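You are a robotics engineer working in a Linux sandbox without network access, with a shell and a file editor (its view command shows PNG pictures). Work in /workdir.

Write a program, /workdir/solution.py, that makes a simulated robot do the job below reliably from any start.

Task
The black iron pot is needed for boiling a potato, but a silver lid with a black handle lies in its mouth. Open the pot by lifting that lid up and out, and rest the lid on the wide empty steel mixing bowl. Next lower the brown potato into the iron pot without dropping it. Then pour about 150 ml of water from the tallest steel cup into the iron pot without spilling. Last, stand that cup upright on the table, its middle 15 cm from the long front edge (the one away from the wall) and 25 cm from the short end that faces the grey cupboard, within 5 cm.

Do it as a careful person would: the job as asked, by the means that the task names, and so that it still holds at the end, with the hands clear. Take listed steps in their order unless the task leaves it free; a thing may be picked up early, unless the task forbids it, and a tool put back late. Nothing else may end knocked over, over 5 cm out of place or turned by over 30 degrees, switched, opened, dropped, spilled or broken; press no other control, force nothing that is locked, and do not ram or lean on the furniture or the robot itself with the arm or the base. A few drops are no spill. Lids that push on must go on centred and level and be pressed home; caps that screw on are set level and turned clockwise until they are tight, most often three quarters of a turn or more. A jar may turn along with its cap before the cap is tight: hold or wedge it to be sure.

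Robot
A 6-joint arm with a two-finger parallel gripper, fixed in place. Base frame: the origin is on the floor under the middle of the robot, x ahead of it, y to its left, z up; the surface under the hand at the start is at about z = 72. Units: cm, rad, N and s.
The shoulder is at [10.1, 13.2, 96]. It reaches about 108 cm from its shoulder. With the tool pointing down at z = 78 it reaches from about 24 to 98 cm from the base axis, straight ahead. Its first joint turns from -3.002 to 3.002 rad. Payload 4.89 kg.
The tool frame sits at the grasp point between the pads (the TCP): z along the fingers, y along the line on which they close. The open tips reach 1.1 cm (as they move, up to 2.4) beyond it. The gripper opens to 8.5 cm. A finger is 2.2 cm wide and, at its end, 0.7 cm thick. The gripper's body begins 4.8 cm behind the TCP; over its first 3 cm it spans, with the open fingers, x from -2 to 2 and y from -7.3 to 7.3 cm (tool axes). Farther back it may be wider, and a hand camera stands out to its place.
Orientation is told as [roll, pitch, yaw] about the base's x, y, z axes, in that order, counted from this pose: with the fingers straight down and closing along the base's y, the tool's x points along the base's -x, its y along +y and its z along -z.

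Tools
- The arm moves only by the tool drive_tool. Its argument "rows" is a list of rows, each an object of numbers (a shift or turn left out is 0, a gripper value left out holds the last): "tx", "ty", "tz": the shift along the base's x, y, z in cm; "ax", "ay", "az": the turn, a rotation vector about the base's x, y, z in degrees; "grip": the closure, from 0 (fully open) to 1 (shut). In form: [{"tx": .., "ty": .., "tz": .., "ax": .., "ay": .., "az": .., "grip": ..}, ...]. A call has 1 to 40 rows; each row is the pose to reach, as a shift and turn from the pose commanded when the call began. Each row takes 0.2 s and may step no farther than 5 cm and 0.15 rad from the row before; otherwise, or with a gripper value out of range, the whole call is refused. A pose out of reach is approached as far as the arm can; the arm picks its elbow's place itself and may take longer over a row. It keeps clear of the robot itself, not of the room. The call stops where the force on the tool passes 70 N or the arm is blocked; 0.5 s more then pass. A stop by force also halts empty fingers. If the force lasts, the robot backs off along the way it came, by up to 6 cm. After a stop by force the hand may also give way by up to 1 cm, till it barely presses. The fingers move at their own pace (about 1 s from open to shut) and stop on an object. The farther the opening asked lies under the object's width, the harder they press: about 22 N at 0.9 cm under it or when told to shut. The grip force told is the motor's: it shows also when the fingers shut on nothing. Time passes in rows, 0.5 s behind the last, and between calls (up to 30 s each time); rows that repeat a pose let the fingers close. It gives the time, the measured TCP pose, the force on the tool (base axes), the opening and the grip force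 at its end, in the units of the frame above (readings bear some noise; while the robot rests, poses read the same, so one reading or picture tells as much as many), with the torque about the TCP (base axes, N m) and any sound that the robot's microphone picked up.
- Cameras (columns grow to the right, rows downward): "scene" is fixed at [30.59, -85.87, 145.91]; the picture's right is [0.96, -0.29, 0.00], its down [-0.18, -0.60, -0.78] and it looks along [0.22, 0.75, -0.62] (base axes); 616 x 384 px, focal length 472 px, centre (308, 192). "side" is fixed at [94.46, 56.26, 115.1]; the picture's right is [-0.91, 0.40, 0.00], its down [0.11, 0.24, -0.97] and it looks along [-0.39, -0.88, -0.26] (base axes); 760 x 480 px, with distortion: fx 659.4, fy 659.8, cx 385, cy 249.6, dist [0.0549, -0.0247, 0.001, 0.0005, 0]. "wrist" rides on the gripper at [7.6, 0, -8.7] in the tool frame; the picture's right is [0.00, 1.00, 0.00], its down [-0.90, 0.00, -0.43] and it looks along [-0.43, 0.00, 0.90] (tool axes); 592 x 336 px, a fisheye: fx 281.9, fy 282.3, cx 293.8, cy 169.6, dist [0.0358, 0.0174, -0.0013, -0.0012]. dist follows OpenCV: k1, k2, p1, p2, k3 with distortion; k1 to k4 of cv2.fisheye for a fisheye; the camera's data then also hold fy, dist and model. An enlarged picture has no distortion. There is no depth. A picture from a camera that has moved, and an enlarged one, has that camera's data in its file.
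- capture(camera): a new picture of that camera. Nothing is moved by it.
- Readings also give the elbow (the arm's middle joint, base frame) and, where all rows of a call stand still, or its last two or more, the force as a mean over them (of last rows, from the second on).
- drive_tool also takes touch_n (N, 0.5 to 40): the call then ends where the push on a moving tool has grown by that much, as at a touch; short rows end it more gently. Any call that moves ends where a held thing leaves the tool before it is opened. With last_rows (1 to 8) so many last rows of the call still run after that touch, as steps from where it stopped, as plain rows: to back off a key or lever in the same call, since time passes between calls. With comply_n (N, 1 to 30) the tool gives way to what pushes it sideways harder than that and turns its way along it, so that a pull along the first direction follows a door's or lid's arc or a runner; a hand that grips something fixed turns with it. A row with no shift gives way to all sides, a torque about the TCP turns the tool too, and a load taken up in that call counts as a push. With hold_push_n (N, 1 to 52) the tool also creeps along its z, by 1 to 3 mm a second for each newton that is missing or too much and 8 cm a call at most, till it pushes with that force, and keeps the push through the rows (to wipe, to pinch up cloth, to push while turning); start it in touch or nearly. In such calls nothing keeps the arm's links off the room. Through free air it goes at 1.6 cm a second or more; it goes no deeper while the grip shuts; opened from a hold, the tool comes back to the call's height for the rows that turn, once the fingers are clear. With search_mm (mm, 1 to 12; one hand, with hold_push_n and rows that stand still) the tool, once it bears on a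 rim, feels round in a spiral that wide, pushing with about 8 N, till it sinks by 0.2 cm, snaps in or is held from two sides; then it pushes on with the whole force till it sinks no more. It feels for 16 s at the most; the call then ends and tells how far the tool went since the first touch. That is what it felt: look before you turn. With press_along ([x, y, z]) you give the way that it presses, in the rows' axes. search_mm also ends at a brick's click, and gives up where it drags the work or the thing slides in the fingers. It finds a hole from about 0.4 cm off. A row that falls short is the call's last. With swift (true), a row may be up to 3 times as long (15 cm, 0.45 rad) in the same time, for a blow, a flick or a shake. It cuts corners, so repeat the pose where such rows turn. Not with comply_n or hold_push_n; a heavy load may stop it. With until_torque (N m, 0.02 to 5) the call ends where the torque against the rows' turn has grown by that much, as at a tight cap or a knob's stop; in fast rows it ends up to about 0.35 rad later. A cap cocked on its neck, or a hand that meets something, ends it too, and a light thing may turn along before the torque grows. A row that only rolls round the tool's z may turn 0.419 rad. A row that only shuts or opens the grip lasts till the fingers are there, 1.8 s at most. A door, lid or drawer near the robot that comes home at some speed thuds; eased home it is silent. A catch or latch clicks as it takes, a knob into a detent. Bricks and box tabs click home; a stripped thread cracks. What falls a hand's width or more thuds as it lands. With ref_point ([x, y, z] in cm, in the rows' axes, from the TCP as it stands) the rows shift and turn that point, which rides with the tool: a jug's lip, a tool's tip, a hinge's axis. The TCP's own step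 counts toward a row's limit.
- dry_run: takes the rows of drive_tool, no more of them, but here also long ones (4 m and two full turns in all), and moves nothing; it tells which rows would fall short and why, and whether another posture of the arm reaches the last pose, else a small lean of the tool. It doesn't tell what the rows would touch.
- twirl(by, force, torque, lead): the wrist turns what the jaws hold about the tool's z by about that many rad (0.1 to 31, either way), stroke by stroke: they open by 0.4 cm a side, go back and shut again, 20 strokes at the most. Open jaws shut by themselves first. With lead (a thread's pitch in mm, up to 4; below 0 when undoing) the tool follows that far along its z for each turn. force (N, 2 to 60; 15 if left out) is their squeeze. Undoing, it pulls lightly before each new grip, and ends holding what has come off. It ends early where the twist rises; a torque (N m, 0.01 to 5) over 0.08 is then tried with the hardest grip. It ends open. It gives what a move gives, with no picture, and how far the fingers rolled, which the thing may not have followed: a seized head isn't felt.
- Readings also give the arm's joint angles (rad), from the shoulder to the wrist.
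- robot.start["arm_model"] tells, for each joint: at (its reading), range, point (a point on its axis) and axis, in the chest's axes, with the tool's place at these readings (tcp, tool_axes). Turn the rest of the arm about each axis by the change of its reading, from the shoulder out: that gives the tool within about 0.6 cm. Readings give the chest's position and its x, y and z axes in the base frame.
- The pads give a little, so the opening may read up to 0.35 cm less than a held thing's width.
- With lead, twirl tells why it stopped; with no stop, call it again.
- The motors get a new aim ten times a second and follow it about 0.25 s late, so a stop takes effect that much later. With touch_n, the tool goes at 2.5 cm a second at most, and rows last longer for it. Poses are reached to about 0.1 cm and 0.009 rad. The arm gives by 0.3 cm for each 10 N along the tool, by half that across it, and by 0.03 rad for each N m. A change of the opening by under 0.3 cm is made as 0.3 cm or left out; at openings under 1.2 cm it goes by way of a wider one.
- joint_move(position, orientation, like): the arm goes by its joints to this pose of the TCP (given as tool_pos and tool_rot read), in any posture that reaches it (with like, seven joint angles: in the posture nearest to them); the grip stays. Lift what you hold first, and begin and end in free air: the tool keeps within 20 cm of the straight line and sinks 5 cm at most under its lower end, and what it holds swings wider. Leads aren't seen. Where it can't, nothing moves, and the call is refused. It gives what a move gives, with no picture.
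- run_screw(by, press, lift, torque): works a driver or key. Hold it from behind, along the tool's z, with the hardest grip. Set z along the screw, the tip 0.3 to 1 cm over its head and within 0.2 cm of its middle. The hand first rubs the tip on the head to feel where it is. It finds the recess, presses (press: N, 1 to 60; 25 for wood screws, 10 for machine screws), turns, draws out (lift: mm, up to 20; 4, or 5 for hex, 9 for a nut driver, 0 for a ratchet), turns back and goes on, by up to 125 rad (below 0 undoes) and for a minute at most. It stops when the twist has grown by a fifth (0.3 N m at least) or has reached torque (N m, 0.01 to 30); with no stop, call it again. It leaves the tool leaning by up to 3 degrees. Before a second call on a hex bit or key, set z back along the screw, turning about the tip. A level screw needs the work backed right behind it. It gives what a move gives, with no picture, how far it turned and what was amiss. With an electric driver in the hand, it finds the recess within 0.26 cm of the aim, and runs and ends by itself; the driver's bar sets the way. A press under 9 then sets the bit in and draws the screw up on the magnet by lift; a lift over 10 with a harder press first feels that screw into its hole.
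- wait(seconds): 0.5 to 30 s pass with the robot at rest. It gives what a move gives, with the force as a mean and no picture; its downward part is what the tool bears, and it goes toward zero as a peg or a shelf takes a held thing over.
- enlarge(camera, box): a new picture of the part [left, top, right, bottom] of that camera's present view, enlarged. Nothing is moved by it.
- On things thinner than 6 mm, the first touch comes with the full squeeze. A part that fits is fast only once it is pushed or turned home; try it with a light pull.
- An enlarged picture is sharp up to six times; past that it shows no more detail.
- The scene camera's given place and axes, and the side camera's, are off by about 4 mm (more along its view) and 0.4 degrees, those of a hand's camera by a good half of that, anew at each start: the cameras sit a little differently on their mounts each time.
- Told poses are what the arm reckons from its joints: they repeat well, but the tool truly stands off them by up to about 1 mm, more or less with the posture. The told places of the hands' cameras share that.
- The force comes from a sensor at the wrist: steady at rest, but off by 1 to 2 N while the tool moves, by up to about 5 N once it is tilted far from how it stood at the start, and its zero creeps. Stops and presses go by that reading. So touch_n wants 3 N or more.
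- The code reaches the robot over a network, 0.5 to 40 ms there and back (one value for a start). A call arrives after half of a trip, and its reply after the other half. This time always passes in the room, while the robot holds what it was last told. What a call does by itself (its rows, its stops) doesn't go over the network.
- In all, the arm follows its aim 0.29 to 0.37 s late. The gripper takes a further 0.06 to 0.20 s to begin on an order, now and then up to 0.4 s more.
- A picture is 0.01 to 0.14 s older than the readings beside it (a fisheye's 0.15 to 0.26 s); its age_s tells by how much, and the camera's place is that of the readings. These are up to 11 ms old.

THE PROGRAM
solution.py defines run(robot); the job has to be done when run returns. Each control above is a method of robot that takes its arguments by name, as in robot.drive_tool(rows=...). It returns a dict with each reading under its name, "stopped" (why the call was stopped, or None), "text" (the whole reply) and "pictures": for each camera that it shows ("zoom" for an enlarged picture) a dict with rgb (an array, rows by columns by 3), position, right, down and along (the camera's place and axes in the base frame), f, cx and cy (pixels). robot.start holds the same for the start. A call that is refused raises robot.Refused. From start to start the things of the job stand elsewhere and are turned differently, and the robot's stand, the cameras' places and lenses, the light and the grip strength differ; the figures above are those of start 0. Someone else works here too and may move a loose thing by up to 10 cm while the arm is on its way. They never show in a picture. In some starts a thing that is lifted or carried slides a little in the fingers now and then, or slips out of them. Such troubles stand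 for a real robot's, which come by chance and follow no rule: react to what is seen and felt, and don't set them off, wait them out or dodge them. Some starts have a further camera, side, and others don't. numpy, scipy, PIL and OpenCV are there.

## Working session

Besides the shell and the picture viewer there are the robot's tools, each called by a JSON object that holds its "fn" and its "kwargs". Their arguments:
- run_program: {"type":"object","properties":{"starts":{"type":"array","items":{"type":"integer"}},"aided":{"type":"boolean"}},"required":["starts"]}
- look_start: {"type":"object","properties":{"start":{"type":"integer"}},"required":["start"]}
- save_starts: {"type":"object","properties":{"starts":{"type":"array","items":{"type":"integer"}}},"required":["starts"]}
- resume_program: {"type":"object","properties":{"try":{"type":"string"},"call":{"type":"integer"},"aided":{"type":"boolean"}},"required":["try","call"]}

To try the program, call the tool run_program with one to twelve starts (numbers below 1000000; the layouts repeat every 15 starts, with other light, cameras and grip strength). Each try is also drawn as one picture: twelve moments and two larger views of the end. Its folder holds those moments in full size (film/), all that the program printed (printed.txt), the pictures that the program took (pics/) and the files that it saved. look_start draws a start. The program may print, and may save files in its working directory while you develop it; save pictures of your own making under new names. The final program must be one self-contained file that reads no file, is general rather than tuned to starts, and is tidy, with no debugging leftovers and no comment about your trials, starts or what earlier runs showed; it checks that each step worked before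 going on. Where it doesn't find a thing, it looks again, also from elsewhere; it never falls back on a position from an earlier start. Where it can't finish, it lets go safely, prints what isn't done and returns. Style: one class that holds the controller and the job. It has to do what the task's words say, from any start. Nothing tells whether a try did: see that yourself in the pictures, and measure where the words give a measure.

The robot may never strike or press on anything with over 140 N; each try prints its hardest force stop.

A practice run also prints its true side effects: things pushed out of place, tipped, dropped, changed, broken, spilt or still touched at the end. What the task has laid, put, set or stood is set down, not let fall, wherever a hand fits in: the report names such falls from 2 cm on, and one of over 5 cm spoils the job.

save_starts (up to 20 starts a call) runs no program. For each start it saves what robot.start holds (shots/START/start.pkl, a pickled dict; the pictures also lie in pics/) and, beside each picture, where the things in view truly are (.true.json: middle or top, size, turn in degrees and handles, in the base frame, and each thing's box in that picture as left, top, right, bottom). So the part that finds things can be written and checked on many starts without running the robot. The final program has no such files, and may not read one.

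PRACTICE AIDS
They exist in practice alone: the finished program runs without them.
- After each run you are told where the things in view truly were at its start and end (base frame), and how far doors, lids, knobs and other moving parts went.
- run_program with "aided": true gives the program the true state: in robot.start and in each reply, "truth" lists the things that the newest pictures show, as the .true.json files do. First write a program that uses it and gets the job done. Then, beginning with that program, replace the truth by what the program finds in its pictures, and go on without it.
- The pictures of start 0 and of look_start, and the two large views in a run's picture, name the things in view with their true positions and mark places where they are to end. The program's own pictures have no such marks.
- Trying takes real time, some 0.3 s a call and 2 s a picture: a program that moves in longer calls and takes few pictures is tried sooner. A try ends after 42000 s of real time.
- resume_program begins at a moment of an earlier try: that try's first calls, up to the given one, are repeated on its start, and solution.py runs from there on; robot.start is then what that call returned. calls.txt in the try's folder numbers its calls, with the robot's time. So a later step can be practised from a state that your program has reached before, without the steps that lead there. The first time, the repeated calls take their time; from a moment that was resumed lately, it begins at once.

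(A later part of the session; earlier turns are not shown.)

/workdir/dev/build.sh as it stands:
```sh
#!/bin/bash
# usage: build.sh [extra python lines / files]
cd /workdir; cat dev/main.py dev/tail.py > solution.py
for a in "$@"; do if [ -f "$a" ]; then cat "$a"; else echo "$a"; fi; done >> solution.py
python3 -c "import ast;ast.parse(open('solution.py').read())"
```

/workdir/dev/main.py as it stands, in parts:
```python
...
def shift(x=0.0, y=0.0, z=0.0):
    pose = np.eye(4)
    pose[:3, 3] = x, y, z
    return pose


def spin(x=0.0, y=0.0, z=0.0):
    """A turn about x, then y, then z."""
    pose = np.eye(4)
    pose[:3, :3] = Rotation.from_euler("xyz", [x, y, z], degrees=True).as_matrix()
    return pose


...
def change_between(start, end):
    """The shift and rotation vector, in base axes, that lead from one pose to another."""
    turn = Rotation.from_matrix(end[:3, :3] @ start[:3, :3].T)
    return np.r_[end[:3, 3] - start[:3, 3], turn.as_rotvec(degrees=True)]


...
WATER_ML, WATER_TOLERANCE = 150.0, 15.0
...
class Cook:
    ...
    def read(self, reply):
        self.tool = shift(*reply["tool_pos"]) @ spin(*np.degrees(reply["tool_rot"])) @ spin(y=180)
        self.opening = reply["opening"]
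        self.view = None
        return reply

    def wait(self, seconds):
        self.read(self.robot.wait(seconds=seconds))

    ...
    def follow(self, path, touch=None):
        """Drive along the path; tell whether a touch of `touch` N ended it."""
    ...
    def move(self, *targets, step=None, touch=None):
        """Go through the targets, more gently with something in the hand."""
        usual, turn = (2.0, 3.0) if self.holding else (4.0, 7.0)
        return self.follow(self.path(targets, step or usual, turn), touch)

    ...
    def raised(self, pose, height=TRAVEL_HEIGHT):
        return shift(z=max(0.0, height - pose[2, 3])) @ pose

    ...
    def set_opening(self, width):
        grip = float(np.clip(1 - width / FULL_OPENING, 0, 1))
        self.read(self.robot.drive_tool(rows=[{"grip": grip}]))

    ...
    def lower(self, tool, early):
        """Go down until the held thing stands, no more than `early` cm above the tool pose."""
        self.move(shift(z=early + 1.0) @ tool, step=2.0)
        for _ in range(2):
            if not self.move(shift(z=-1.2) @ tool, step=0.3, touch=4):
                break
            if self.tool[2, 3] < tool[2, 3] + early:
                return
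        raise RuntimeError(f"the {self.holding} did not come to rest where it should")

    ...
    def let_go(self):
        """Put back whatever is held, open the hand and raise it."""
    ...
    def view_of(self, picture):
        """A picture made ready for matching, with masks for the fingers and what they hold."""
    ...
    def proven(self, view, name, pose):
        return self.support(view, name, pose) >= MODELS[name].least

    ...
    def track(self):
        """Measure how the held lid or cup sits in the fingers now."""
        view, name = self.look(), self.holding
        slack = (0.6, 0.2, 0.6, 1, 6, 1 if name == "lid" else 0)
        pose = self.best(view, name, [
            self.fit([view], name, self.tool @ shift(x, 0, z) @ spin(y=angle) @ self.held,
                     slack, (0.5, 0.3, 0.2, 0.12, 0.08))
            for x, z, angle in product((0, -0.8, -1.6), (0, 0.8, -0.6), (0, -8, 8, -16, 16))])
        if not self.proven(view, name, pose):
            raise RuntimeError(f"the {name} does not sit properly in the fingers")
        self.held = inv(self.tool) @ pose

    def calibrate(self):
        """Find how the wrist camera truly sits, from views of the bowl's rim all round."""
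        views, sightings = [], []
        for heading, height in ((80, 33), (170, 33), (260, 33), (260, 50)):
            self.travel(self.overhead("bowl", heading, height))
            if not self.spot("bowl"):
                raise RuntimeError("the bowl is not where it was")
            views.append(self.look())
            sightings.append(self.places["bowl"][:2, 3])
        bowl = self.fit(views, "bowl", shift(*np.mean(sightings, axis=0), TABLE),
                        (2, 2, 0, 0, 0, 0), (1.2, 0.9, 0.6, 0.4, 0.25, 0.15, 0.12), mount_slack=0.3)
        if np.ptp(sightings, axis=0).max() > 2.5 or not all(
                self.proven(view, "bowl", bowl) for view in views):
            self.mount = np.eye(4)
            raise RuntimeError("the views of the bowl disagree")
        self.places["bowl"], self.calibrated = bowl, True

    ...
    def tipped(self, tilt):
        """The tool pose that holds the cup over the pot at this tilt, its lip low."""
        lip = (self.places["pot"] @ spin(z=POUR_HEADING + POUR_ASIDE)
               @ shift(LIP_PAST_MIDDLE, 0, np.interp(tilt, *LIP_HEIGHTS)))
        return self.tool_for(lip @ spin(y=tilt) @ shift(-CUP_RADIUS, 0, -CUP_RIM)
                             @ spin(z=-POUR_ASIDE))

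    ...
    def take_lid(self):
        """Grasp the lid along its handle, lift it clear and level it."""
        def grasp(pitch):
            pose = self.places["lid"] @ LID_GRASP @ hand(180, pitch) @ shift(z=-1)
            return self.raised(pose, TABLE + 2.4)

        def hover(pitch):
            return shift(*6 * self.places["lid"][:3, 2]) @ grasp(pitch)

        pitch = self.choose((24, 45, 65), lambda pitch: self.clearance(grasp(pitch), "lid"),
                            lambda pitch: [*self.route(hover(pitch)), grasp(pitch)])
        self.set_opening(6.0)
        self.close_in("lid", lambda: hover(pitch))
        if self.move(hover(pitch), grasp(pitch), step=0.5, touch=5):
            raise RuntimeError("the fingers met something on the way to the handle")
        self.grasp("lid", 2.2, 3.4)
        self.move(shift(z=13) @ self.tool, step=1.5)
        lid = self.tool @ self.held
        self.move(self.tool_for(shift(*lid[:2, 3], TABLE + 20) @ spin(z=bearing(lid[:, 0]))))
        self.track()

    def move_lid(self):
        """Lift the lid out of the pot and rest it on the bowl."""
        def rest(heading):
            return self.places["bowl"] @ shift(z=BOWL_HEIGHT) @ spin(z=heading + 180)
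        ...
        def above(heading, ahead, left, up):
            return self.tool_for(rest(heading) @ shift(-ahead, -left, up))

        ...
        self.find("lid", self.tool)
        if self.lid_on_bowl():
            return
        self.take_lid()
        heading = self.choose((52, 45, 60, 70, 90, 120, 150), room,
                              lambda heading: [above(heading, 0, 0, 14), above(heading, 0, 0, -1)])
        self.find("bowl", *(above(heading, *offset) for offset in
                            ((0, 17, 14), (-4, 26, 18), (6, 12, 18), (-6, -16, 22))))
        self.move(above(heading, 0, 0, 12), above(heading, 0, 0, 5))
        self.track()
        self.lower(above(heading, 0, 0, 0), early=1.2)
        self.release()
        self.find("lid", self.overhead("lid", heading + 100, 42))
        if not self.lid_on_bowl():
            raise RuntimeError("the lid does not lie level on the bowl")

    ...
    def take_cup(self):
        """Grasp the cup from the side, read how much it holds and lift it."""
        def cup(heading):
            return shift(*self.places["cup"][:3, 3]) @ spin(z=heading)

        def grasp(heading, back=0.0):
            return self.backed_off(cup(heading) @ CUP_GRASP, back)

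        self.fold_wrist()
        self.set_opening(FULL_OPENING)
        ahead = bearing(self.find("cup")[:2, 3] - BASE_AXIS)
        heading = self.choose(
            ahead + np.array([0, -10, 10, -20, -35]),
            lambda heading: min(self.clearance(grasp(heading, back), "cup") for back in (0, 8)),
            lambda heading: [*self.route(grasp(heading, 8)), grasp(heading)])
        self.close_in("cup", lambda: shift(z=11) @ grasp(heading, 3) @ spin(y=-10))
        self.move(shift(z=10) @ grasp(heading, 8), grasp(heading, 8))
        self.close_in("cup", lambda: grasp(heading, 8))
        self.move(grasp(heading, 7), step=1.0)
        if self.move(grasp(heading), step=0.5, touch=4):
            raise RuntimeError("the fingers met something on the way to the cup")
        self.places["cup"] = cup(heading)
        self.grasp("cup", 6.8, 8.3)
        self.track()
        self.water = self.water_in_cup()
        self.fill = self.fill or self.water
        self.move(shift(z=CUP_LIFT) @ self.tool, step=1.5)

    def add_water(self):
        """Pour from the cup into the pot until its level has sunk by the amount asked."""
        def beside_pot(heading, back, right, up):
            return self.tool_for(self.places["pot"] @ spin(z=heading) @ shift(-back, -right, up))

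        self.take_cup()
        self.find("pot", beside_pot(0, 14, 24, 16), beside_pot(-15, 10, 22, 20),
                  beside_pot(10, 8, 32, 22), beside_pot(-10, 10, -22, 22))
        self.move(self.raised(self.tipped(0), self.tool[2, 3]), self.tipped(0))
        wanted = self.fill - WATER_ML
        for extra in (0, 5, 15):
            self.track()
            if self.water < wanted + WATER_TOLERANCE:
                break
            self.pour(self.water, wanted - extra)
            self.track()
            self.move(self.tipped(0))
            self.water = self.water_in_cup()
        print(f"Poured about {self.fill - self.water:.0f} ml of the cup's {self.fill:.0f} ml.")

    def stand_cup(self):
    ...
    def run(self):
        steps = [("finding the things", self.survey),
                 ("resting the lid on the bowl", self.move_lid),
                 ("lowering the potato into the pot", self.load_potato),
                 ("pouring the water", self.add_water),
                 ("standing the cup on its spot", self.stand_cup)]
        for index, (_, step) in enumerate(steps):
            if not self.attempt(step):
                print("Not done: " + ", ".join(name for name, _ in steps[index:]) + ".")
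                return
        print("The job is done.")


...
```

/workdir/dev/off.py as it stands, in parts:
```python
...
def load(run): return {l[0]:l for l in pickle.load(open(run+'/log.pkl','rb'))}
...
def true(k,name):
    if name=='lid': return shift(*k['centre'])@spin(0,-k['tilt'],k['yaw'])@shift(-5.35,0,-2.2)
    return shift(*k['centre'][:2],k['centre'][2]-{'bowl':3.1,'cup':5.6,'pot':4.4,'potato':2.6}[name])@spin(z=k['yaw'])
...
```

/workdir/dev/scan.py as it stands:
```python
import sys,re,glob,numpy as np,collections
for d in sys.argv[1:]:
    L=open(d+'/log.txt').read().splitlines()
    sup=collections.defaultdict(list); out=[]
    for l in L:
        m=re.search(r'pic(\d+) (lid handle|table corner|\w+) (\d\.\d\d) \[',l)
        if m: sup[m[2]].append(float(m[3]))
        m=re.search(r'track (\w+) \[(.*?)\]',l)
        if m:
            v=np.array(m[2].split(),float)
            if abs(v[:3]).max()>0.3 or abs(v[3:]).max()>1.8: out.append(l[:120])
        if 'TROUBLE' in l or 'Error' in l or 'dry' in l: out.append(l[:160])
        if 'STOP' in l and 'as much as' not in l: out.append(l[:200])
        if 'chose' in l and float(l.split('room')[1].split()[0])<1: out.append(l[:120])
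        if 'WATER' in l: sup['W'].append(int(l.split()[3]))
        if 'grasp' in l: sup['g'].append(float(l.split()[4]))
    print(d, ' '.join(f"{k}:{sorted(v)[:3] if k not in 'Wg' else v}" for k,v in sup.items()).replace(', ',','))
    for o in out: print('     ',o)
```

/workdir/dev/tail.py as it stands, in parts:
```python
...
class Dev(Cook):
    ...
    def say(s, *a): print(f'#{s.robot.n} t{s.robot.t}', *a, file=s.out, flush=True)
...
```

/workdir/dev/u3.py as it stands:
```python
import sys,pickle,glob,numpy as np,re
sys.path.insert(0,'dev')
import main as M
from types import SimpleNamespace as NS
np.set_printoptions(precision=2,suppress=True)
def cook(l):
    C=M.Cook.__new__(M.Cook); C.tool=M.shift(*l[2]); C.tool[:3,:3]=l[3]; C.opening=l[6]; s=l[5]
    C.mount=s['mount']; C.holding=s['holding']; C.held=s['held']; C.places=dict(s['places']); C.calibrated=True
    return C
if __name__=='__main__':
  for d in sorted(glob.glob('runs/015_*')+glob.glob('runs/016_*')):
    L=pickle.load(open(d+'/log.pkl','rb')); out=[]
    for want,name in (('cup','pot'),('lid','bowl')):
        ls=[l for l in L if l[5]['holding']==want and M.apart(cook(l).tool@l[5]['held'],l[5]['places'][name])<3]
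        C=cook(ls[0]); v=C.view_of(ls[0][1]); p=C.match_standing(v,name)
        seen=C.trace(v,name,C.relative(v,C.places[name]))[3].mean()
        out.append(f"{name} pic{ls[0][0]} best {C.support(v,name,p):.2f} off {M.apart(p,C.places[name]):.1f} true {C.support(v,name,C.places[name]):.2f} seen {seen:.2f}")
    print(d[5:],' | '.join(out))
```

View /workdir/pics/m.png

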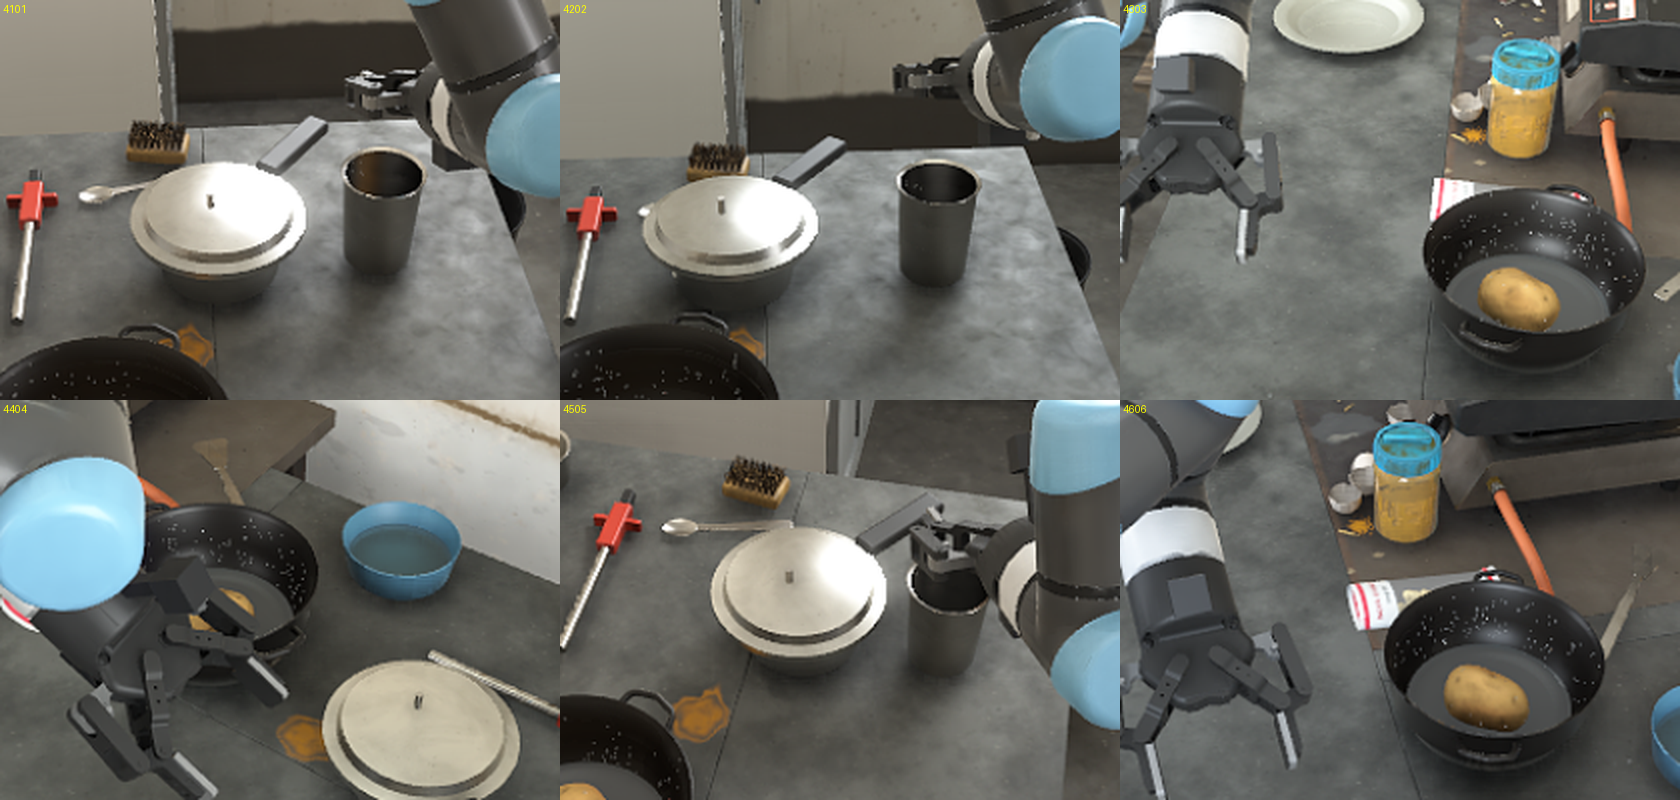

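```bash
cd /workdir && python3 - <<'E'
s=open('dev/main.py').read()
def rep(a,b):
    global s
    assert s.count(a)==1,(a,s.count(a)); s=s.replace(a,b)
rep("""        self.move(shift(z=early + 1.0) @ tool, step=2.0)
        for _ in range(2):
""","""        if self.move(shift(z=early + 1.0) @ tool, step=1.0, touch=8):
            raise RuntimeError(f"the {self.holding} met something on its way down")
        for _ in range(2):
""")
rep("""(0, 0.8, -0.6), (0, -8, 8, -16, 16))])""","""(0, 0.8, -0.6), range(-32, 33, 8))])""")
rep("""        if np.ptp(sightings, axis=0).max() > 2.5 or not all(
                self.proven(view, "bowl", bowl) for view in views):
""","""        if (np.ptp(sightings, axis=0).max() > 2.5 or norm(self.mount[:3, 3]) > 1.2
                or not all(self.proven(view, "bowl", bowl) for view in views)):
""")
rep("""        self.move(above(heading, 0, 0, 12), above(heading, 0, 0, 5))
""","""        self.track()
        self.move(above(heading, 0, 0, 12), above(heading, 0, 0, 5))
""")
rep("""        self.fill = self.fill or self.water
""","")
rep("""        self.move(self.raised(self.tipped(0), self.tool[2, 3]), self.tipped(0))
        wanted = self.fill - WATER_ML
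""","""        self.track()
        self.move(self.raised(self.tipped(0), self.tool[2, 3]), self.tipped(0))
        self.fill = self.fill or self.water
        wanted = self.fill - WATER_ML
""")
rep("""        print(f"Poured about {self.fill - self.water:.0f} ml of the cup's {self.fill:.0f} ml.")
""","")
rep("""        print("The job is done.")
""","""        poured = self.fill - self.water
        right = abs(poured - WATER_ML) < 2 * WATER_TOLERANCE
        print("The job is done:" if right else "Not done: the right amount of water;",
              f"about {poured:.0f} of the cup's {self.fill:.0f} ml were poured.")
""")
open('dev/main.py','w').write(s)
E
python3 - <<'E'
import json,glob,re
T={}
for f in glob.glob('/workdir/shots/*/pics/*scene*.true.json')+glob.glob('/workdir/shots/*/*scene*.true.json'):
    n=int(f.split('/')[3]); j=json.load(open(f)); j=j if isinstance(j,list) else j.get('things',j)
    p=[t for t in j if t['name']=='potato']
    if p: T[n%15]=p[0].get('centre') or p[0]
print(sorted(T.items()))
E
```

```text
[(0, [41.7, -38.3, 74.6]), (1, [40.7, -13.4, 74.6]), (2, [42.8, -35.1, 74.6]), (3, [35.4, -2.0, 74.6]), (4, [26.4, -26.8, 74.6]), (5, [28.3, -30.3, 74.6]), (6, [28.1, -28.0, 74.6]), (7, [40.8, -4.9, 74.6]), (8, [36.2, 3.8, 74.6]), (9, [43.1, -11.6, 74.6]), (10, [54.1, -23.2, 74.6]), (11, [29.8, -21.2, 74.6]), (12, [31.7, -11.7, 74.6]), (13, [31.6, -32.4, 74.6]), (14, [45.5, 4.5, 74.6])]
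```

```bash
cd /workdir && cat > dev/trouble.py <<'E'
POURING=False
LAY={0:(41.7,-38.3),1:(40.7,-13.4),2:(42.8,-35.1),3:(35.4,-2),4:(26.4,-26.8),5:(28.3,-30.3),6:(28.1,-28),7:(40.8,-4.9),8:(36.2,3.8),9:(43.1,-11.6),10:(54.1,-23.2),11:(29.8,-21.2),12:(31.7,-11.7),13:(31.6,-32.4),14:(45.5,4.5)}
class Bad(Dev):
    def __init__(s, robot):
        Dev.__init__(s, robot)
        p=[t['centre'][:2] for t in robot.start['truth'] if t['name']=='potato'][0]
        s.lay=min(LAY,key=lambda k:norm(np.subtract(LAY[k],p))); s.plan=dict(PLANS[s.lay]); s.say('PLAN',s.plan); print('plan',s.plan); s.step=None
    def attempt(s, step):
        s.step=step.__name__; return Dev.attempt(s, step)
    def drop(s):
        s.say('INJECT drop', s.holding); s.set_opening(8.5 if s.holding!='lid' else 6); s.wait(1); s.set_opening(0) if s.holding!='cup' else None
        if s.holding=='cup': raise RuntimeError('injected cup slip')
    def grasp(s, name, *a):
        Dev.grasp(s, name, *a)
        h=s.plan.pop('drop '+name, None)
        if h is not None:
            s.move(shift(z=h)@s.tool, step=1.5); s.drop()
    def lower(s, tool, early):
        if s.plan.pop('droplate '+s.holding, None):
            s.move(shift(z=7)@tool); s.drop()
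        if s.plan.pop('error '+s.holding, None): raise RuntimeError('injected error')
        Dev.lower(s, tool, early)
    def find(s, name, *first):
        if s.holding and s.plan.pop('dropway '+s.holding, None):
            s.move(first[0]); s.move(shift(z=-12)@s.tool); s.drop(); s.move(shift(z=1)@s.tool)
        d=s.plan.pop(f'stale {name} {s.step}', None) if s.holding else None
        if d is not None:
            s.say('INJECT stale', name, d); first=[shift(*d)@f for f in first]; s.places[name]=shift(*d)@s.places[name]
        if name=='cup' and s.step=='stand_cup' and s.plan.pop('redo cup', None): raise RuntimeError('injected: cup off its spot')
        if name=='lid' and 'lid' in s.places and s.plan.pop('redo lid', None):
            r=Dev.find(s, name, *first); s.take_lid(); s.say('retaken'); s.let_go(); raise RuntimeError('injected after retake')
        r=Dev.find(s, name, *first)
        d=s.plan.pop(f'after {name} {s.step}', None)
        if d is not None:
            s.say('INJECT after', name, d); r=s.places[name]=shift(*d)@r
        return r
    def pour(s,*a):
        if s.plan.pop('error pour', None):
            s.follow([s.tipped(t) for t in np.arange(0, 25, 3)]); raise RuntimeError('injected error')
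        s.water=s.fill-150
    def water_in_cup(s):
        return Dev.water_in_cup(s) if s.fill is None or s.water>s.fill-100 else s.water
def run(robot):
    d = Bad(robot)
    try: d.run(); print('left', d.plan) if d.plan else None
    finally: pickle.dump(d.log, open('log.pkl', 'wb'))
E
cat > dev/plans.py <<'E'
PLANS={
0:{'drop lid':3,'drop potato':3},
1:{'drop lid':9,'drop potato':10},
2:{'drop cup':1,'droplate potato':1},
3:{'stale bowl move_lid':(8,-6),'stale pot load_potato':(-7,7),'stale pot add_water':(7,-7)},
4:{'stale bowl move_lid':(-8,6),'stale pot load_potato':(7,-7),'stale pot add_water':(-7,7)},
5:{'stale bowl move_lid':(6,8),'stale pot load_potato':(7,7),'stale pot add_water':(-7,-7)},
6:{'stale bowl move_lid':(-6,-8),'stale pot load_potato':(-7,-7),'stale pot add_water':(7,7)},
7:{'after lid move_lid':(-8,5),'after potato load_potato':(7,-7),'after cup add_water':(-3,9)},
8:{'after bowl survey':(-8,5),'after pot move_lid':(7,-7),'after potato load_potato':(-7,7),'after cup add_water':(-5,-8)},
9:{'error lid':1,'error potato':1,'error pour':1,'redo cup':1},
10:{'redo lid':1,'error cup':1},
11:{'dropway lid':1},
12:{}, 13:{}, 14:{}}
E
dev/build.sh dev/plans.py dev/trouble.py
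```

```text
(no output)
```

{"fn": "run_program", "kwargs": {"starts": [600,601,602,603,604,605,606,607,608,609,610,611], "aided": true}}

```text
start 600: the program ran to its end; ended at 255 s after 181 calls; force stops 0; side effects: none; picture: runs/022_start600/film.png
truly, at the start (base frame, cm): small cooker lid middle [65.8, -11.1, 80.4], turned -90.0 degrees; steel mixing bowl middle [63.4, -29.7, 75.1], turned -2.0 degrees; potato middle [41.7, -38.3, 74.6], turned 90.0 degrees; black iron pot middle [65.8, -6.5, 76.4], turned -90.0 degrees; steel water cup middle [86.0, -31.0, 77.6], turned -90.0 degrees; cooking table top [58.5, 13.4, 72.0], turned -90.0 degrees
truly, at the end (base frame, cm): small cooker lid middle [60.3, -33.9, 80.4], turned -128.0 degrees; steel mixing bowl middle [63.4, -29.7, 75.1], turned -2.0 degrees; potato middle [65.1, -7.4, 75.0], turned 147.0 degrees; black iron pot middle [65.8, -6.5, 76.4], turned -90.0 degrees; steel water cup middle [38.0, -36.2, 77.6], turned -143.0 degrees; steel teaspoon middle [62.8, -49.4, 72.2], turned -165.0 degrees; scrubbing brush middle [61.0, -56.0, 73.7], turned -10.0 degrees
truly, parts that move: lighter plunger slides from 0 (shut) to 12 (open) mm: -0 at the start, -0 to -0 on the way, -0 at the end; power key slides from 0 (shut) to 2 (open) mm: -0 at the start, -0 to -0 on the way, -0 at the end; socket switch turns from -10 (shut) to 10 (open) degrees: 10 at the start, 10 to 10 on the way, 10 at the end
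plan {'drop lid': 3, 'drop potato': 3}
Trouble: the lid slipped out of the fingers.
Trouble: the potato slipped out of the fingers.
The job is done: about 150 of the cup's 197 ml were poured.

start 601: the program ran to its end; ended at 258 s after 173 calls; force stops 0; side effects: none; picture: runs/022_start601/film.png
truly, at the start (base frame, cm): small cooker lid middle [65.8, -11.1, 80.4], turned -90.0 degrees; steel mixing bowl middle [58.5, -33.1, 75.1], turned 166.0 degrees; potato middle [40.7, -13.4, 74.6], turned -167.0 degrees; black iron pot middle [65.8, -6.5, 76.4], turned -90.0 degrees; steel water cup middle [86.0, -31.0, 77.6], turned -90.0 degrees; cooking table top [58.5, 13.4, 72.0], turned -90.0 degrees; blue jar lid middle [64.8, 26.1, 83.8], turned -90.0 degrees; soya chunk middle [61.3, 9.1, 72.9], turned -148.0 degrees; open soya chunk packet middle [63.5, 10.4, 73.4]; soya chunk middle [61.9, 11.8, 72.8], turned -171.0 degrees; turmeric jar middle [64.8, 26.1, 78.1], turned -90.0 degrees; soya chunk middle [63.9, 9.6, 72.8], turned 108.0 degrees; soya chunk middle [63.9, 11.7, 72.7], turned 52.0 degrees; soya chunk middle [65.7, 9.8, 72.9], turned 11.0 degrees; soya chunk middle [67.1, 11.5, 72.8], turned -47.0 degrees; soya chunk middle [68.8, 10.5, 73.0], turned -77.0 degrees
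truly, at the end (base frame, cm): small cooker lid middle [55.1, -37.3, 80.4], turned -128.0 degrees; steel mixing bowl middle [58.5, -33.1, 75.1], turned 166.0 degrees; potato middle [65.2, -7.4, 75.0], turned 148.0 degrees; black iron pot middle [65.8, -6.5, 76.4], turned -90.0 degrees; steel water cup middle [37.9, -36.3, 77.6], turned -155.0 degrees; steel teaspoon middle [62.8, -49.4, 72.2], turned -165.0 degrees; scrubbing brush middle [61.0, -56.0, 73.7], turned -10.0 degrees
truly, parts that move: lighter plunger slides from 0 (shut) to 12 (open) mm: -0 at the start, -0 to -0 on the way, -0 at the end; socket switch turns from -10 (shut) to 10 (open) degrees: 10 at the start, 10 to 10 on the way, 10 at the end; power key slides from 0 (shut) to 2 (open) mm: -0 at the start, -0 to -0 on the way, -0 at the end
plan {'drop lid': 9, 'drop potato': 10}
Trouble: the lid slipped out of the fingers.
Trouble: the potato slipped out of the fingers.
The job is done: about 150 of the cup's 223 ml were poured.

start 602: the program ran to its end; ended at 228 s after 157 calls; force stops 0; side effects: none; picture: runs/022_start602/film.png
truly, at the start (base frame, cm): small cooker lid middle [65.8, -16.1, 80.4], turned -90.0 degrees; steel mixing bowl middle [59.0, -40.2, 75.1], turned 88.0 degrees; potato middle [42.8, -35.1, 74.6], turned -58.0 degrees; black iron pot middle [65.8, -11.5, 76.4], turned -90.0 degrees; steel water cup middle [86.0, -36.0, 77.6], turned -90.0 degrees; cooking table top [58.5, 8.4, 72.0], turned -90.0 degrees
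truly, at the end (base frame, cm): small cooker lid middle [55.6, -44.5, 80.4], turned -128.0 degrees; steel mixing bowl middle [59.0, -40.2, 75.1], turned 88.0 degrees; potato middle [66.9, -12.7, 75.0], turned -62.0 degrees; black iron pot middle [65.8, -11.5, 76.4], turned -90.0 degrees; steel water cup middle [38.1, -41.1, 77.6], turned -153.0 degrees; steel teaspoon middle [62.8, -54.4, 72.2], turned -165.0 degrees; scrubbing brush middle [61.0, -61.0, 73.7], turned -10.0 degrees
truly, parts that move: lighter plunger slides from 0 (shut) to 12 (open) mm: -0 at the start, -0 to -0 on the way, -0 at the end; power key slides from 0 (shut) to 2 (open) mm: -0 at the start, -0 to -0 on the way, -0 at the end; socket switch turns from -10 (shut) to 10 (open) degrees: 10 at the start, 10 to 10 on the way, 10 at the end
plan {'drop cup': 1, 'droplate potato': 1}
Trouble: the potato slipped out of the fingers.
Trouble: injected cup slip.
The job is done: about 150 of the cup's 222 ml were poured.

start 603: the program ran to its end; ended at 189 s after 132 calls; force stops 0; side effects: none; picture: runs/022_start603/film.png
truly, at the start (base frame, cm): small cooker lid middle [65.8, -11.1, 80.4], turned -90.0 degrees; steel mixing bowl middle [54.9, -34.1, 75.1], turned 157.0 degrees; potato middle [35.4, -2.0, 74.6], turned -41.0 degrees; black iron pot middle [65.8, -6.5, 76.4], turned -90.0 degrees; steel water cup middle [86.0, -31.0, 77.6], turned -90.0 degrees; cooking table top [58.5, 13.4, 72.0], turned -90.0 degrees; blue jar lid middle [64.8, 26.1, 83.8], turned -90.0 degrees; soya chunk middle [61.3, 9.0, 72.9], turned -148.0 degrees; open soya chunk packet middle [63.5, 10.4, 73.4]; soya chunk middle [61.9, 11.8, 72.8], turned -171.0 degrees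; soya chunk middle [63.9, 9.6, 72.8], turned 108.0 degrees; soya chunk middle [63.9, 11.7, 72.7], turned 52.0 degrees; soya chunk middle [65.7, 9.8, 72.9], turned 11.0 degrees; turmeric jar middle [64.8, 26.1, 78.1], turned -90.0 degrees; soya chunk middle [67.1, 11.5, 72.8], turned -47.0 degrees; soya chunk middle [68.8, 10.5, 73.0], turned -77.0 degrees
truly, at the end (base frame, cm): small cooker lid middle [51.6, -38.5, 80.4], turned -128.0 degrees; steel mixing bowl middle [54.9, -34.1, 75.1], turned 157.0 degrees; potato middle [64.7, -7.2, 75.0], turned -35.0 degrees; black iron pot middle [65.8, -6.5, 76.4], turned -90.0 degrees; steel water cup middle [38.2, -36.1, 77.6], turned -155.0 degrees; cooking table top [58.5, 13.4, 72.0], turned -90.0 degrees; steel teaspoon middle [62.8, -49.4, 72.2], turned -165.0 degrees; scrubbing brush middle [61.0, -56.0, 73.7], turned -10.0 degrees
truly, parts that move: lighter plunger slides from 0 (shut) to 12 (open) mm: -0 at the start, -0 to -0 on the way, -0 at the end; socket switch turns from -10 (shut) to 10 (open) degrees: 10 at the start, 10 to 10 on the way, 10 at the end
plan {'stale bowl move_lid': (8, -6), 'stale pot load_potato': (-7, 7), 'stale pot add_water': (7, -7)}
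The job is done: about 150 of the cup's 197 ml were poured.

start 604: the program ran to its end; ended at 194 s after 128 calls; force stops 0; side effects: none; picture: runs/022_start604/film.png
truly, at the start (base frame, cm): small cooker lid middle [65.8, -11.1, 80.4], turned -90.0 degrees; steel mixing bowl middle [57.3, -31.7, 75.1], turned 177.0 degrees; potato middle [26.4, -26.8, 74.6], turned 77.0 degrees; black iron pot middle [65.8, -6.5, 76.4], turned -90.0 degrees; steel water cup middle [86.0, -31.0, 77.6], turned -90.0 degrees; cooking table top [58.5, 13.4, 72.0], turned -90.0 degrees; soya chunk middle [61.3, 9.1, 72.9], turned -148.0 degrees; open soya chunk packet middle [63.5, 10.4, 73.4]; soya chunk middle [63.9, 9.6, 72.8], turned 108.0 degrees; soya chunk middle [61.9, 11.8, 72.8], turned -171.0 degrees; soya chunk middle [65.7, 9.8, 72.9], turned 11.0 degrees; soya chunk middle [63.9, 11.7, 72.7], turned 52.0 degrees; soya chunk middle [67.1, 11.5, 72.8], turned -47.0 degrees
truly, at the end (base frame, cm): small cooker lid middle [53.8, -36.1, 80.4], turned -127.0 degrees; steel mixing bowl middle [57.3, -31.7, 75.1], turned 177.0 degrees; potato middle [65.5, -7.3, 75.0], turned 146.0 degrees; black iron pot middle [65.8, -6.5, 76.4], turned -90.0 degrees; steel water cup middle [38.1, -35.9, 77.6], turned -155.0 degrees; steel teaspoon middle [62.8, -49.4, 72.2], turned -165.0 degrees; scrubbing brush middle [61.0, -56.0, 73.7], turned -10.0 degrees
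truly, parts that move: lighter plunger slides from 0 (shut) to 12 (open) mm: -0 at the start, -0 to -0 on the way, -0 at the end; socket switch turns from -10 (shut) to 10 (open) degrees: 10 at the start, 10 to 10 on the way, 10 at the end
plan {'stale bowl move_lid': (-8, 6), 'stale pot load_potato': (7, -7), 'stale pot add_water': (-7, 7)}
The job is done: about 150 of the cup's 218 ml were poured.

start 605: the program ran to its end; ended at 189 s after 128 calls; force stops 0; side effects: none; picture: runs/022_start605/film.png
truly, at the start (base frame, cm): small cooker lid middle [65.8, -11.1, 80.4], turned -90.0 degrees; steel mixing bowl middle [51.1, -35.8, 75.1], turned -177.0 degrees; potato middle [28.3, -30.3, 74.6], turned -139.0 degrees; black iron pot middle [65.8, -6.5, 76.4], turned -90.0 degrees; steel water cup middle [86.0, -31.0, 77.6], turned -90.0 degrees; cooking table top [58.5, 13.4, 72.0], turned -90.0 degrees; scrubbing brush middle [61.0, -56.0, 73.7], turned -10.0 degrees
truly, at the end (base frame, cm): small cooker lid middle [47.8, -40.1, 80.4], turned -128.0 degrees; steel mixing bowl middle [51.1, -35.8, 75.1], turned -177.0 degrees; potato middle [65.3, -7.5, 75.0], turned 147.0 degrees; black iron pot middle [65.8, -6.5, 76.4], turned -90.0 degrees; steel water cup middle [36.1, -35.9, 77.6], turned -138.0 degrees; cooking table top [58.5, 13.4, 72.0], turned -90.0 degrees; steel teaspoon middle [62.8, -49.4, 72.2], turned -165.0 degrees
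truly, parts that move: lighter plunger slides from 0 (shut) to 12 (open) mm: -0 at the start, -0 to -0 on the way, -0 at the end; socket switch turns from -10 (shut) to 10 (open) degrees: 10 at the start, 10 to 10 on the way, 10 at the end
plan {'stale bowl move_lid': (6, 8), 'stale pot load_potato': (7, 7), 'stale pot add_water': (-7, -7)}
The job is done: about 150 of the cup's 250 ml were poured.

start 606: the program ran to its end; ended at 188 s after 128 calls; force stops 0; side effects: none; picture: runs/022_start606/film.png
truly, at the start (base frame, cm): small cooker lid middle [60.8, -6.1, 80.4], turned -90.0 degrees; steel mixing bowl middle [49.7, -30.4, 75.1], turned 159.0 degrees; potato middle [28.1, -28.0, 74.6], turned -49.0 degrees; black iron pot middle [60.8, -1.5, 76.4], turned -90.0 degrees; steel water cup middle [81.0, -26.0, 77.6], turned -90.0 degrees; cooking table top [53.5, 18.4, 72.0], turned -90.0 degrees; blue jar lid middle [59.8, 31.1, 83.8], turned -90.0 degrees; open soya chunk packet middle [58.5, 15.4, 73.4]; soya chunk middle [56.3, 14.0, 72.9], turned -148.0 degrees; power key middle [69.4, 35.3, 89.8], slid to -0.0 (shut 0.0, open 0.2); soya chunk middle [58.9, 14.6, 72.8], turned 108.0 degrees; soya chunk middle [54.7, 14.9, 72.7], turned -88.0 degrees; soya chunk middle [60.7, 14.8, 72.9], turned 11.0 degrees; soya chunk middle [56.9, 16.8, 72.8], turned -171.0 degrees; soya chunk middle [58.9, 16.7, 72.7], turned 52.0 degrees; soya chunk middle [62.1, 16.5, 72.8], turned -47.0 degrees
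truly, at the end (base frame, cm): small cooker lid middle [46.3, -34.8, 80.4], turned -127.0 degrees; steel mixing bowl middle [49.7, -30.4, 75.1], turned 159.0 degrees; potato middle [59.7, -2.1, 75.0], turned -36.0 degrees; black iron pot middle [60.8, -1.5, 76.4], turned -90.0 degrees; steel water cup middle [33.1, -31.0, 77.6], turned -157.0 degrees; steel teaspoon middle [57.8, -44.4, 72.2], turned -165.0 degrees; scrubbing brush middle [56.0, -51.0, 73.7], turned -10.0 degrees
truly, parts that move: power key slides from 0 (shut) to 2 (open) mm: -0 at the start, -0 to -0 on the way, -0 at the end; lighter plunger slides from 0 (shut) to 12 (open) mm: -0 at the start, -0 to -0 on the way, -0 at the end; socket switch turns from -10 (shut) to 10 (open) degrees: 10 at the start, 10 to 10 on the way, 10 at the end
plan {'stale bowl move_lid': (-6, -8), 'stale pot load_potato': (-7, -7), 'stale pot add_water': (7, 7)}
The job is done: about 150 of the cup's 210 ml were poured.

start 607: the program ran to its end; ended at 215 s after 152 calls; force stops 0; side effects: none; picture: runs/022_start607/film.png
truly, at the start (base frame, cm): small cooker lid middle [65.8, -6.1, 80.4], turned -90.0 degrees; steel mixing bowl middle [60.2, -28.6, 75.1], turned -90.0 degrees; potato middle [40.8, -4.9, 74.6], turned 172.0 degrees; black iron pot middle [65.8, -1.5, 76.4], turned -90.0 degrees; steel water cup middle [86.0, -26.0, 77.6], turned -90.0 degrees; cooking table top [58.5, 18.4, 72.0], turned -90.0 degrees
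truly, at the end (base frame, cm): small cooker lid middle [57.2, -32.8, 80.4], turned -128.0 degrees; steel mixing bowl middle [60.2, -28.6, 75.1], turned -90.0 degrees; potato middle [65.2, -2.3, 75.0], turned 147.0 degrees; black iron pot middle [65.8, -1.5, 76.4], turned -90.0 degrees; steel water cup middle [38.1, -31.1, 77.6], turned -172.0 degrees; steel teaspoon middle [62.8, -44.4, 72.2], turned -165.0 degrees; scrubbing brush middle [61.0, -51.0, 73.7], turned -10.0 degrees
truly, parts that move: lighter plunger slides from 0 (shut) to 12 (open) mm: -0 at the start, -0 to -0 on the way, -0 at the end; socket switch turns from -10 (shut) to 10 (open) degrees: 10 at the start, 10 to 10 on the way, 10 at the end; power key slides from 0 (shut) to 2 (open) mm: -0 at the start, -0 to -0 on the way, -0 at the end
plan {'after lid move_lid': (-8, 5), 'after potato load_potato': (7, -7), 'after cup add_water': (-3, 9)}
Trouble: the lid is not where it was.
The job is done: about 150 of the cup's 228 ml were poured.

start 608: the program ran to its end; ended at 212 s after 145 calls; force stops 0; side effects: none; picture: runs/022_start608/film.png
truly, at the start (base frame, cm): small cooker lid middle [70.8, -6.1, 80.4], turned -90.0 degrees; steel mixing bowl middle [60.7, -24.0, 75.1], turned 7.0 degrees; potato middle [36.2, 3.8, 74.6], turned 63.0 degrees; black iron pot middle [70.8, -1.5, 76.4], turned -90.0 degrees; steel water cup middle [89.2, -27.3, 77.6], turned 5.0 degrees; cooking table top [63.5, 18.4, 72.0], turned -90.0 degrees
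truly, at the end (base frame, cm): small cooker lid middle [57.4, -28.3, 80.4], turned -128.0 degrees; steel mixing bowl middle [60.7, -24.0, 75.1], turned 7.0 degrees; potato middle [70.2, -2.4, 75.0], turned 146.0 degrees; black iron pot middle [70.8, -1.5, 76.4], turned -90.0 degrees; steel water cup middle [43.1, -31.0, 77.6], turned -55.0 degrees; cooking table top [63.5, 18.4, 72.0], turned -90.0 degrees; steel teaspoon middle [67.8, -44.4, 72.2], turned -165.0 degrees; scrubbing brush middle [66.0, -51.0, 73.7], turned -10.0 degrees
truly, parts that move: lighter plunger slides from 0 (shut) to 12 (open) mm: -0 at the start, -0 to -0 on the way, -0 at the end; power key slides from 0 (shut) to 2 (open) mm: -0 at the start, -0 to -0 on the way, -0 at the end; socket switch turns from -10 (shut) to 10 (open) degrees: 10 at the start, 10 to 10 on the way, 10 at the end
plan {'after bowl survey': (-8, 5), 'after pot move_lid': (7, -7), 'after potato load_potato': (-7, 7), 'after cup add_water': (-5, -8)}
The job is done: about 150 of the cup's 242 ml were poured.

start 609: the program ran to its end; ended at 400 s after 255 calls; force stops 0; side effects: none; picture: runs/022_start609/film.png
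truly, at the start (base frame, cm): small cooker lid middle [65.8, -11.1, 80.4], turned -90.0 degrees; steel mixing bowl middle [60.5, -33.9, 75.1], turned 48.0 degrees; potato middle [43.1, -11.6, 74.6], turned -87.0 degrees; black iron pot middle [65.8, -6.5, 76.4], turned -90.0 degrees; steel water cup middle [86.0, -31.0, 77.6], turned -90.0 degrees; cooking table top [58.5, 13.4, 72.0], turned -90.0 degrees; blue jar lid middle [64.8, 26.1, 83.8], turned -90.0 degrees; power key middle [74.4, 30.3, 89.8], slid to -0.0 (shut 0.0, open 0.2); turmeric jar middle [64.8, 26.1, 78.1], turned -90.0 degrees; eggshell half middle [57.9, 30.9, 73.2], turned -150.0 degrees; plus key middle [75.3, 34.3, 90.0], slid to -0.0 (shut 0.0, open 0.2); soya chunk middle [61.9, 11.8, 72.8], turned -171.0 degrees; soya chunk middle [61.3, 9.1, 72.9], turned -148.0 degrees; open soya chunk packet middle [63.5, 10.4, 73.4]; soya chunk middle [63.9, 11.7, 72.7], turned 52.0 degrees; soya chunk middle [63.9, 9.6, 72.8], turned 108.0 degrees
truly, at the end (base frame, cm): small cooker lid middle [57.2, -38.3, 80.4], turned -128.0 degrees; steel mixing bowl middle [60.5, -33.9, 75.1], turned 48.0 degrees; potato middle [64.6, -7.2, 75.0], turned -34.0 degrees; black iron pot middle [65.8, -6.5, 76.4], turned -90.0 degrees; steel water cup middle [38.1, -36.0, 77.6], turned 169.0 degrees; cooking table top [58.5, 13.4, 72.0], turned -90.0 degrees; steel teaspoon middle [62.8, -49.4, 72.2], turned -165.0 degrees; scrubbing brush middle [61.0, -56.0, 73.7], turned -10.0 degrees
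truly, parts that move: power key slides from 0 (shut) to 2 (open) mm: -0 at the start, -0 to -0 on the way, -0 at the end; plus key slides from 0 (shut) to 2 (open) mm: -0 at the start, -0 to -0 on the way, -0 at the end; lighter plunger slides from 0 (shut) to 12 (open) mm: -0 at the start, -0 to -0 on the way, -0 at the end; socket switch turns from -10 (shut) to 10 (open) degrees: 10 at the start, 10 to 10 on the way, 10 at the end
plan {'error lid': 1, 'error potato': 1, 'error pour': 1, 'redo cup': 1}
Trouble: injected error.
Trouble: injected error.
Trouble: injected error.
Trouble: injected: cup off its spot.
The job is done: about 150 of the cup's 200 ml were poured.

start 610: the program ran to its end; ended at 298 s after 196 calls; force stops 0; side effects: none; picture: runs/022_start610/film.png
truly, at the start (base frame, cm): small cooker lid middle [70.8, -11.1, 80.4], turned -90.0 degrees; steel mixing bowl middle [68.0, -37.0, 75.1], turned -90.0 degrees; potato middle [54.1, -23.2, 74.6], turned -96.0 degrees; black iron pot middle [70.8, -6.5, 76.4], turned -90.0 degrees; steel water cup middle [94.2, -31.8, 77.6], turned 160.0 degrees; cooking table top [63.5, 13.4, 72.0], turned -90.0 degrees; blue jar lid middle [69.8, 26.1, 83.8], turned -90.0 degrees; power key middle [79.4, 30.3, 89.8], slid to -0.0 (shut 0.0, open 0.2); turmeric jar middle [69.8, 26.1, 78.1], turned -90.0 degrees; plus key middle [80.3, 34.3, 90.0], slid to -0.0 (shut 0.0, open 0.2); eggshell half middle [62.9, 30.9, 73.2], turned -150.0 degrees; soya chunk middle [66.9, 11.8, 72.8], turned -171.0 degrees; eggshell half middle [66.3, 34.3, 73.2], turned 160.0 degrees; soya chunk middle [66.3, 9.1, 72.9], turned -148.0 degrees; open soya chunk packet middle [68.5, 10.4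, 73.4]; black gas knob middle [76.1, 35.8, 79.5], turned to 0.0 degrees (shut 0.0, open 160.0)
truly, at the end (base frame, cm): small cooker lid middle [64.9, -41.4, 80.4], turned -128.0 degrees; steel mixing bowl middle [68.0, -37.0, 75.1], turned -89.0 degrees; potato middle [69.6, -7.2, 75.0], turned -35.0 degrees; black iron pot middle [70.8, -6.5, 76.4], turned -90.0 degrees; steel water cup middle [43.0, -36.1, 77.6], turned 95.0 degrees; steel teaspoon middle [67.8, -49.4, 72.2], turned -165.0 degrees; scrubbing brush middle [66.0, -56.0, 73.7], turned -10.0 degrees
truly, parts that move: power key slides from 0 (shut) to 2 (open) mm: -0 at the start, -0 to -0 on the way, -0 at the end; plus key slides from 0 (shut) to 2 (open) mm: -0 at the start, -0 to -0 on the way, -0 at the end; black gas knob turns from 0 (shut) to 160 (open) degrees: 0 at the start, 0 to 0 on the way, 0 at the end; lighter plunger slides from 0 (shut) to 12 (open) mm: -0 at the start, -0 to -0 on the way, -0 at the end; socket switch turns from -10 (shut) to 10 (open) degrees: 10 at the start, 10 to 10 on the way, 10 at the end
plan {'redo lid': 1, 'error cup': 1}
Trouble: injected after retake.
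Trouble: injected error.
The job is done: about 150 of the cup's 204 ml were poured.

start 611: the program ran to its end; ended at 247 s after 175 calls; force stops 0; side effects: none; picture: runs/022_start611/film.png
truly, at the start (base frame, cm): small cooker lid middle [65.8, -6.1, 80.4], turned -90.0 degrees; steel mixing bowl middle [61.4, -28.4, 75.1], turned 12.0 degrees; potato middle [29.8, -21.2, 74.6], turned 150.0 degrees; black iron pot middle [65.8, -1.5, 76.4], turned -90.0 degrees; steel water cup middle [86.0, -26.0, 77.6], turned -90.0 degrees; cooking table top [58.5, 18.4, 72.0], turned -90.0 degrees; blue jar lid middle [64.8, 31.1, 83.8], turned -90.0 degrees; soya chunk middle [61.3, 14.1, 72.9], turned -148.0 degrees; open soya chunk packet middle [63.5, 15.4, 73.4]; soya chunk middle [61.9, 16.8, 72.8], turned -171.0 degrees
truly, at the end (base frame, cm): small cooker lid middle [58.1, -32.7, 80.4], turned -127.0 degrees; steel mixing bowl middle [61.4, -28.4, 75.1], turned 13.0 degrees; potato middle [65.2, -2.4, 75.0], turned 148.0 degrees; black iron pot middle [65.8, -1.5, 76.4], turned -90.0 degrees; steel water cup middle [38.1, -31.1, 77.6], turned -158.0 degrees; cooking table top [58.5, 18.4, 72.0], turned -90.0 degrees; steel teaspoon middle [62.8, -44.4, 72.2], turned -165.0 degrees; scrubbing brush middle [61.0, -51.0, 73.7], turned -10.0 degrees
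truly, parts that move: lighter plunger slides from 0 (shut) to 12 (open) mm: -0 at the start, -0 to -0 on the way, -0 at the end; socket switch turns from -10 (shut) to 10 (open) degrees: 10 at the start, 10 to 10 on the way, 10 at the end
plan {'dropway lid': 1}
Trouble: the lid slipped out of the fingers.
The job is done: about 150 of the cup's 215 ml were poured.
```

```bash
cd /workdir && python3 dev/scan.py runs/022_start60[0279] runs/022_start611 | grep -v "Error\|TROUBLE" | cut -c1-220; cat > dev/u4.py <<'E'
from u3 import *
import time
rng=np.random.default_rng(0)
for name in ('lid','cup'):
    res=[]
    for d in sorted(glob.glob('runs/016_*')+glob.glob('runs/015_start30*')):
        L=pickle.load(open(d+'/log.pkl','rb')); ls=[l for l in L if l[5]['holding']==name]
        for l in [ls[i] for i in rng.choice(len(ls),2,replace=False)]:
            C=cook(l); C.view=C.view_of(l[1])
            try: C.track()
            except RuntimeError: print('base fail',d,l[0]); continue
            true=C.held.copy()
            for k in range(2):
                x,z,a,ax=rng.uniform(-2.2,0.3),rng.uniform(-0.5,1.5),rng.uniform(-25,25),rng.uniform(-3,3)*(name=='lid')
                C.held=M.inv(M.shift(x,0,z)@M.spin(y=a,z=ax))@true; C.view=C.view_of(l[1]); t=time.time()
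                try: C.track(); e=M.change_between(true,C.held); ok=abs(e[:3]).max()<0.5 and abs(e[3:5]).max()<3
                except RuntimeError: e=None; ok=False
                res.append(ok)
                if not ok: print(name,d[-4:],l[0],np.round([x,z,a,ax],1),e)
    print(name,np.mean(res),len(res),time.time()-t)
E
python3 dev/u4.py
```

```text
runs/022_start600 bowl:[0.67,0.76,0.78] table corner:[0.84] potato:[0.41,0.77,0.78] pot:[0.25,0.31,0.46] lid:[0.66,0.66,0.68] lid handle:[0.63,0.64,0.66] g:[2.8,2.8,6.56,6.59,7.65] cup:[0.59,0.61,0.78] W:[197]
      #102 t132.4 drive_tool STOP stopped in row 3: the held thing left the tool; the commanded pose is now the measured one None [41.55, -38.18, 80.67] [-0.4, 0.2, -0.8]
lid t301 10 [-2.1 -0.5 15.7  2.5] None
lid t308 10 [-0.4  1.4 23.4 -2.9] None
lid t308 10 [-0.   1.5 22.9 -2.1] None
lid t309 10 [-2.   0.2 -3.5  2.8] None
lid 4404 11 [ 0.2  1.4 12.4  2.2] [ 0.39  0.02 -0.13 -0.08  3.14 -0.78]
lid 0.9038461538461539 52 0.4481368064880371
cup 1.0 52 0.37186527252197266Traceback (most recent call last):
  File "/workdir/dev/scan.py", line 16, in <module>
    if 'grasp' in l: sup['g'].append(float(l.split()[4]))
                                           ~~~~~~~~~^^^
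IndexError: list index out of range
```

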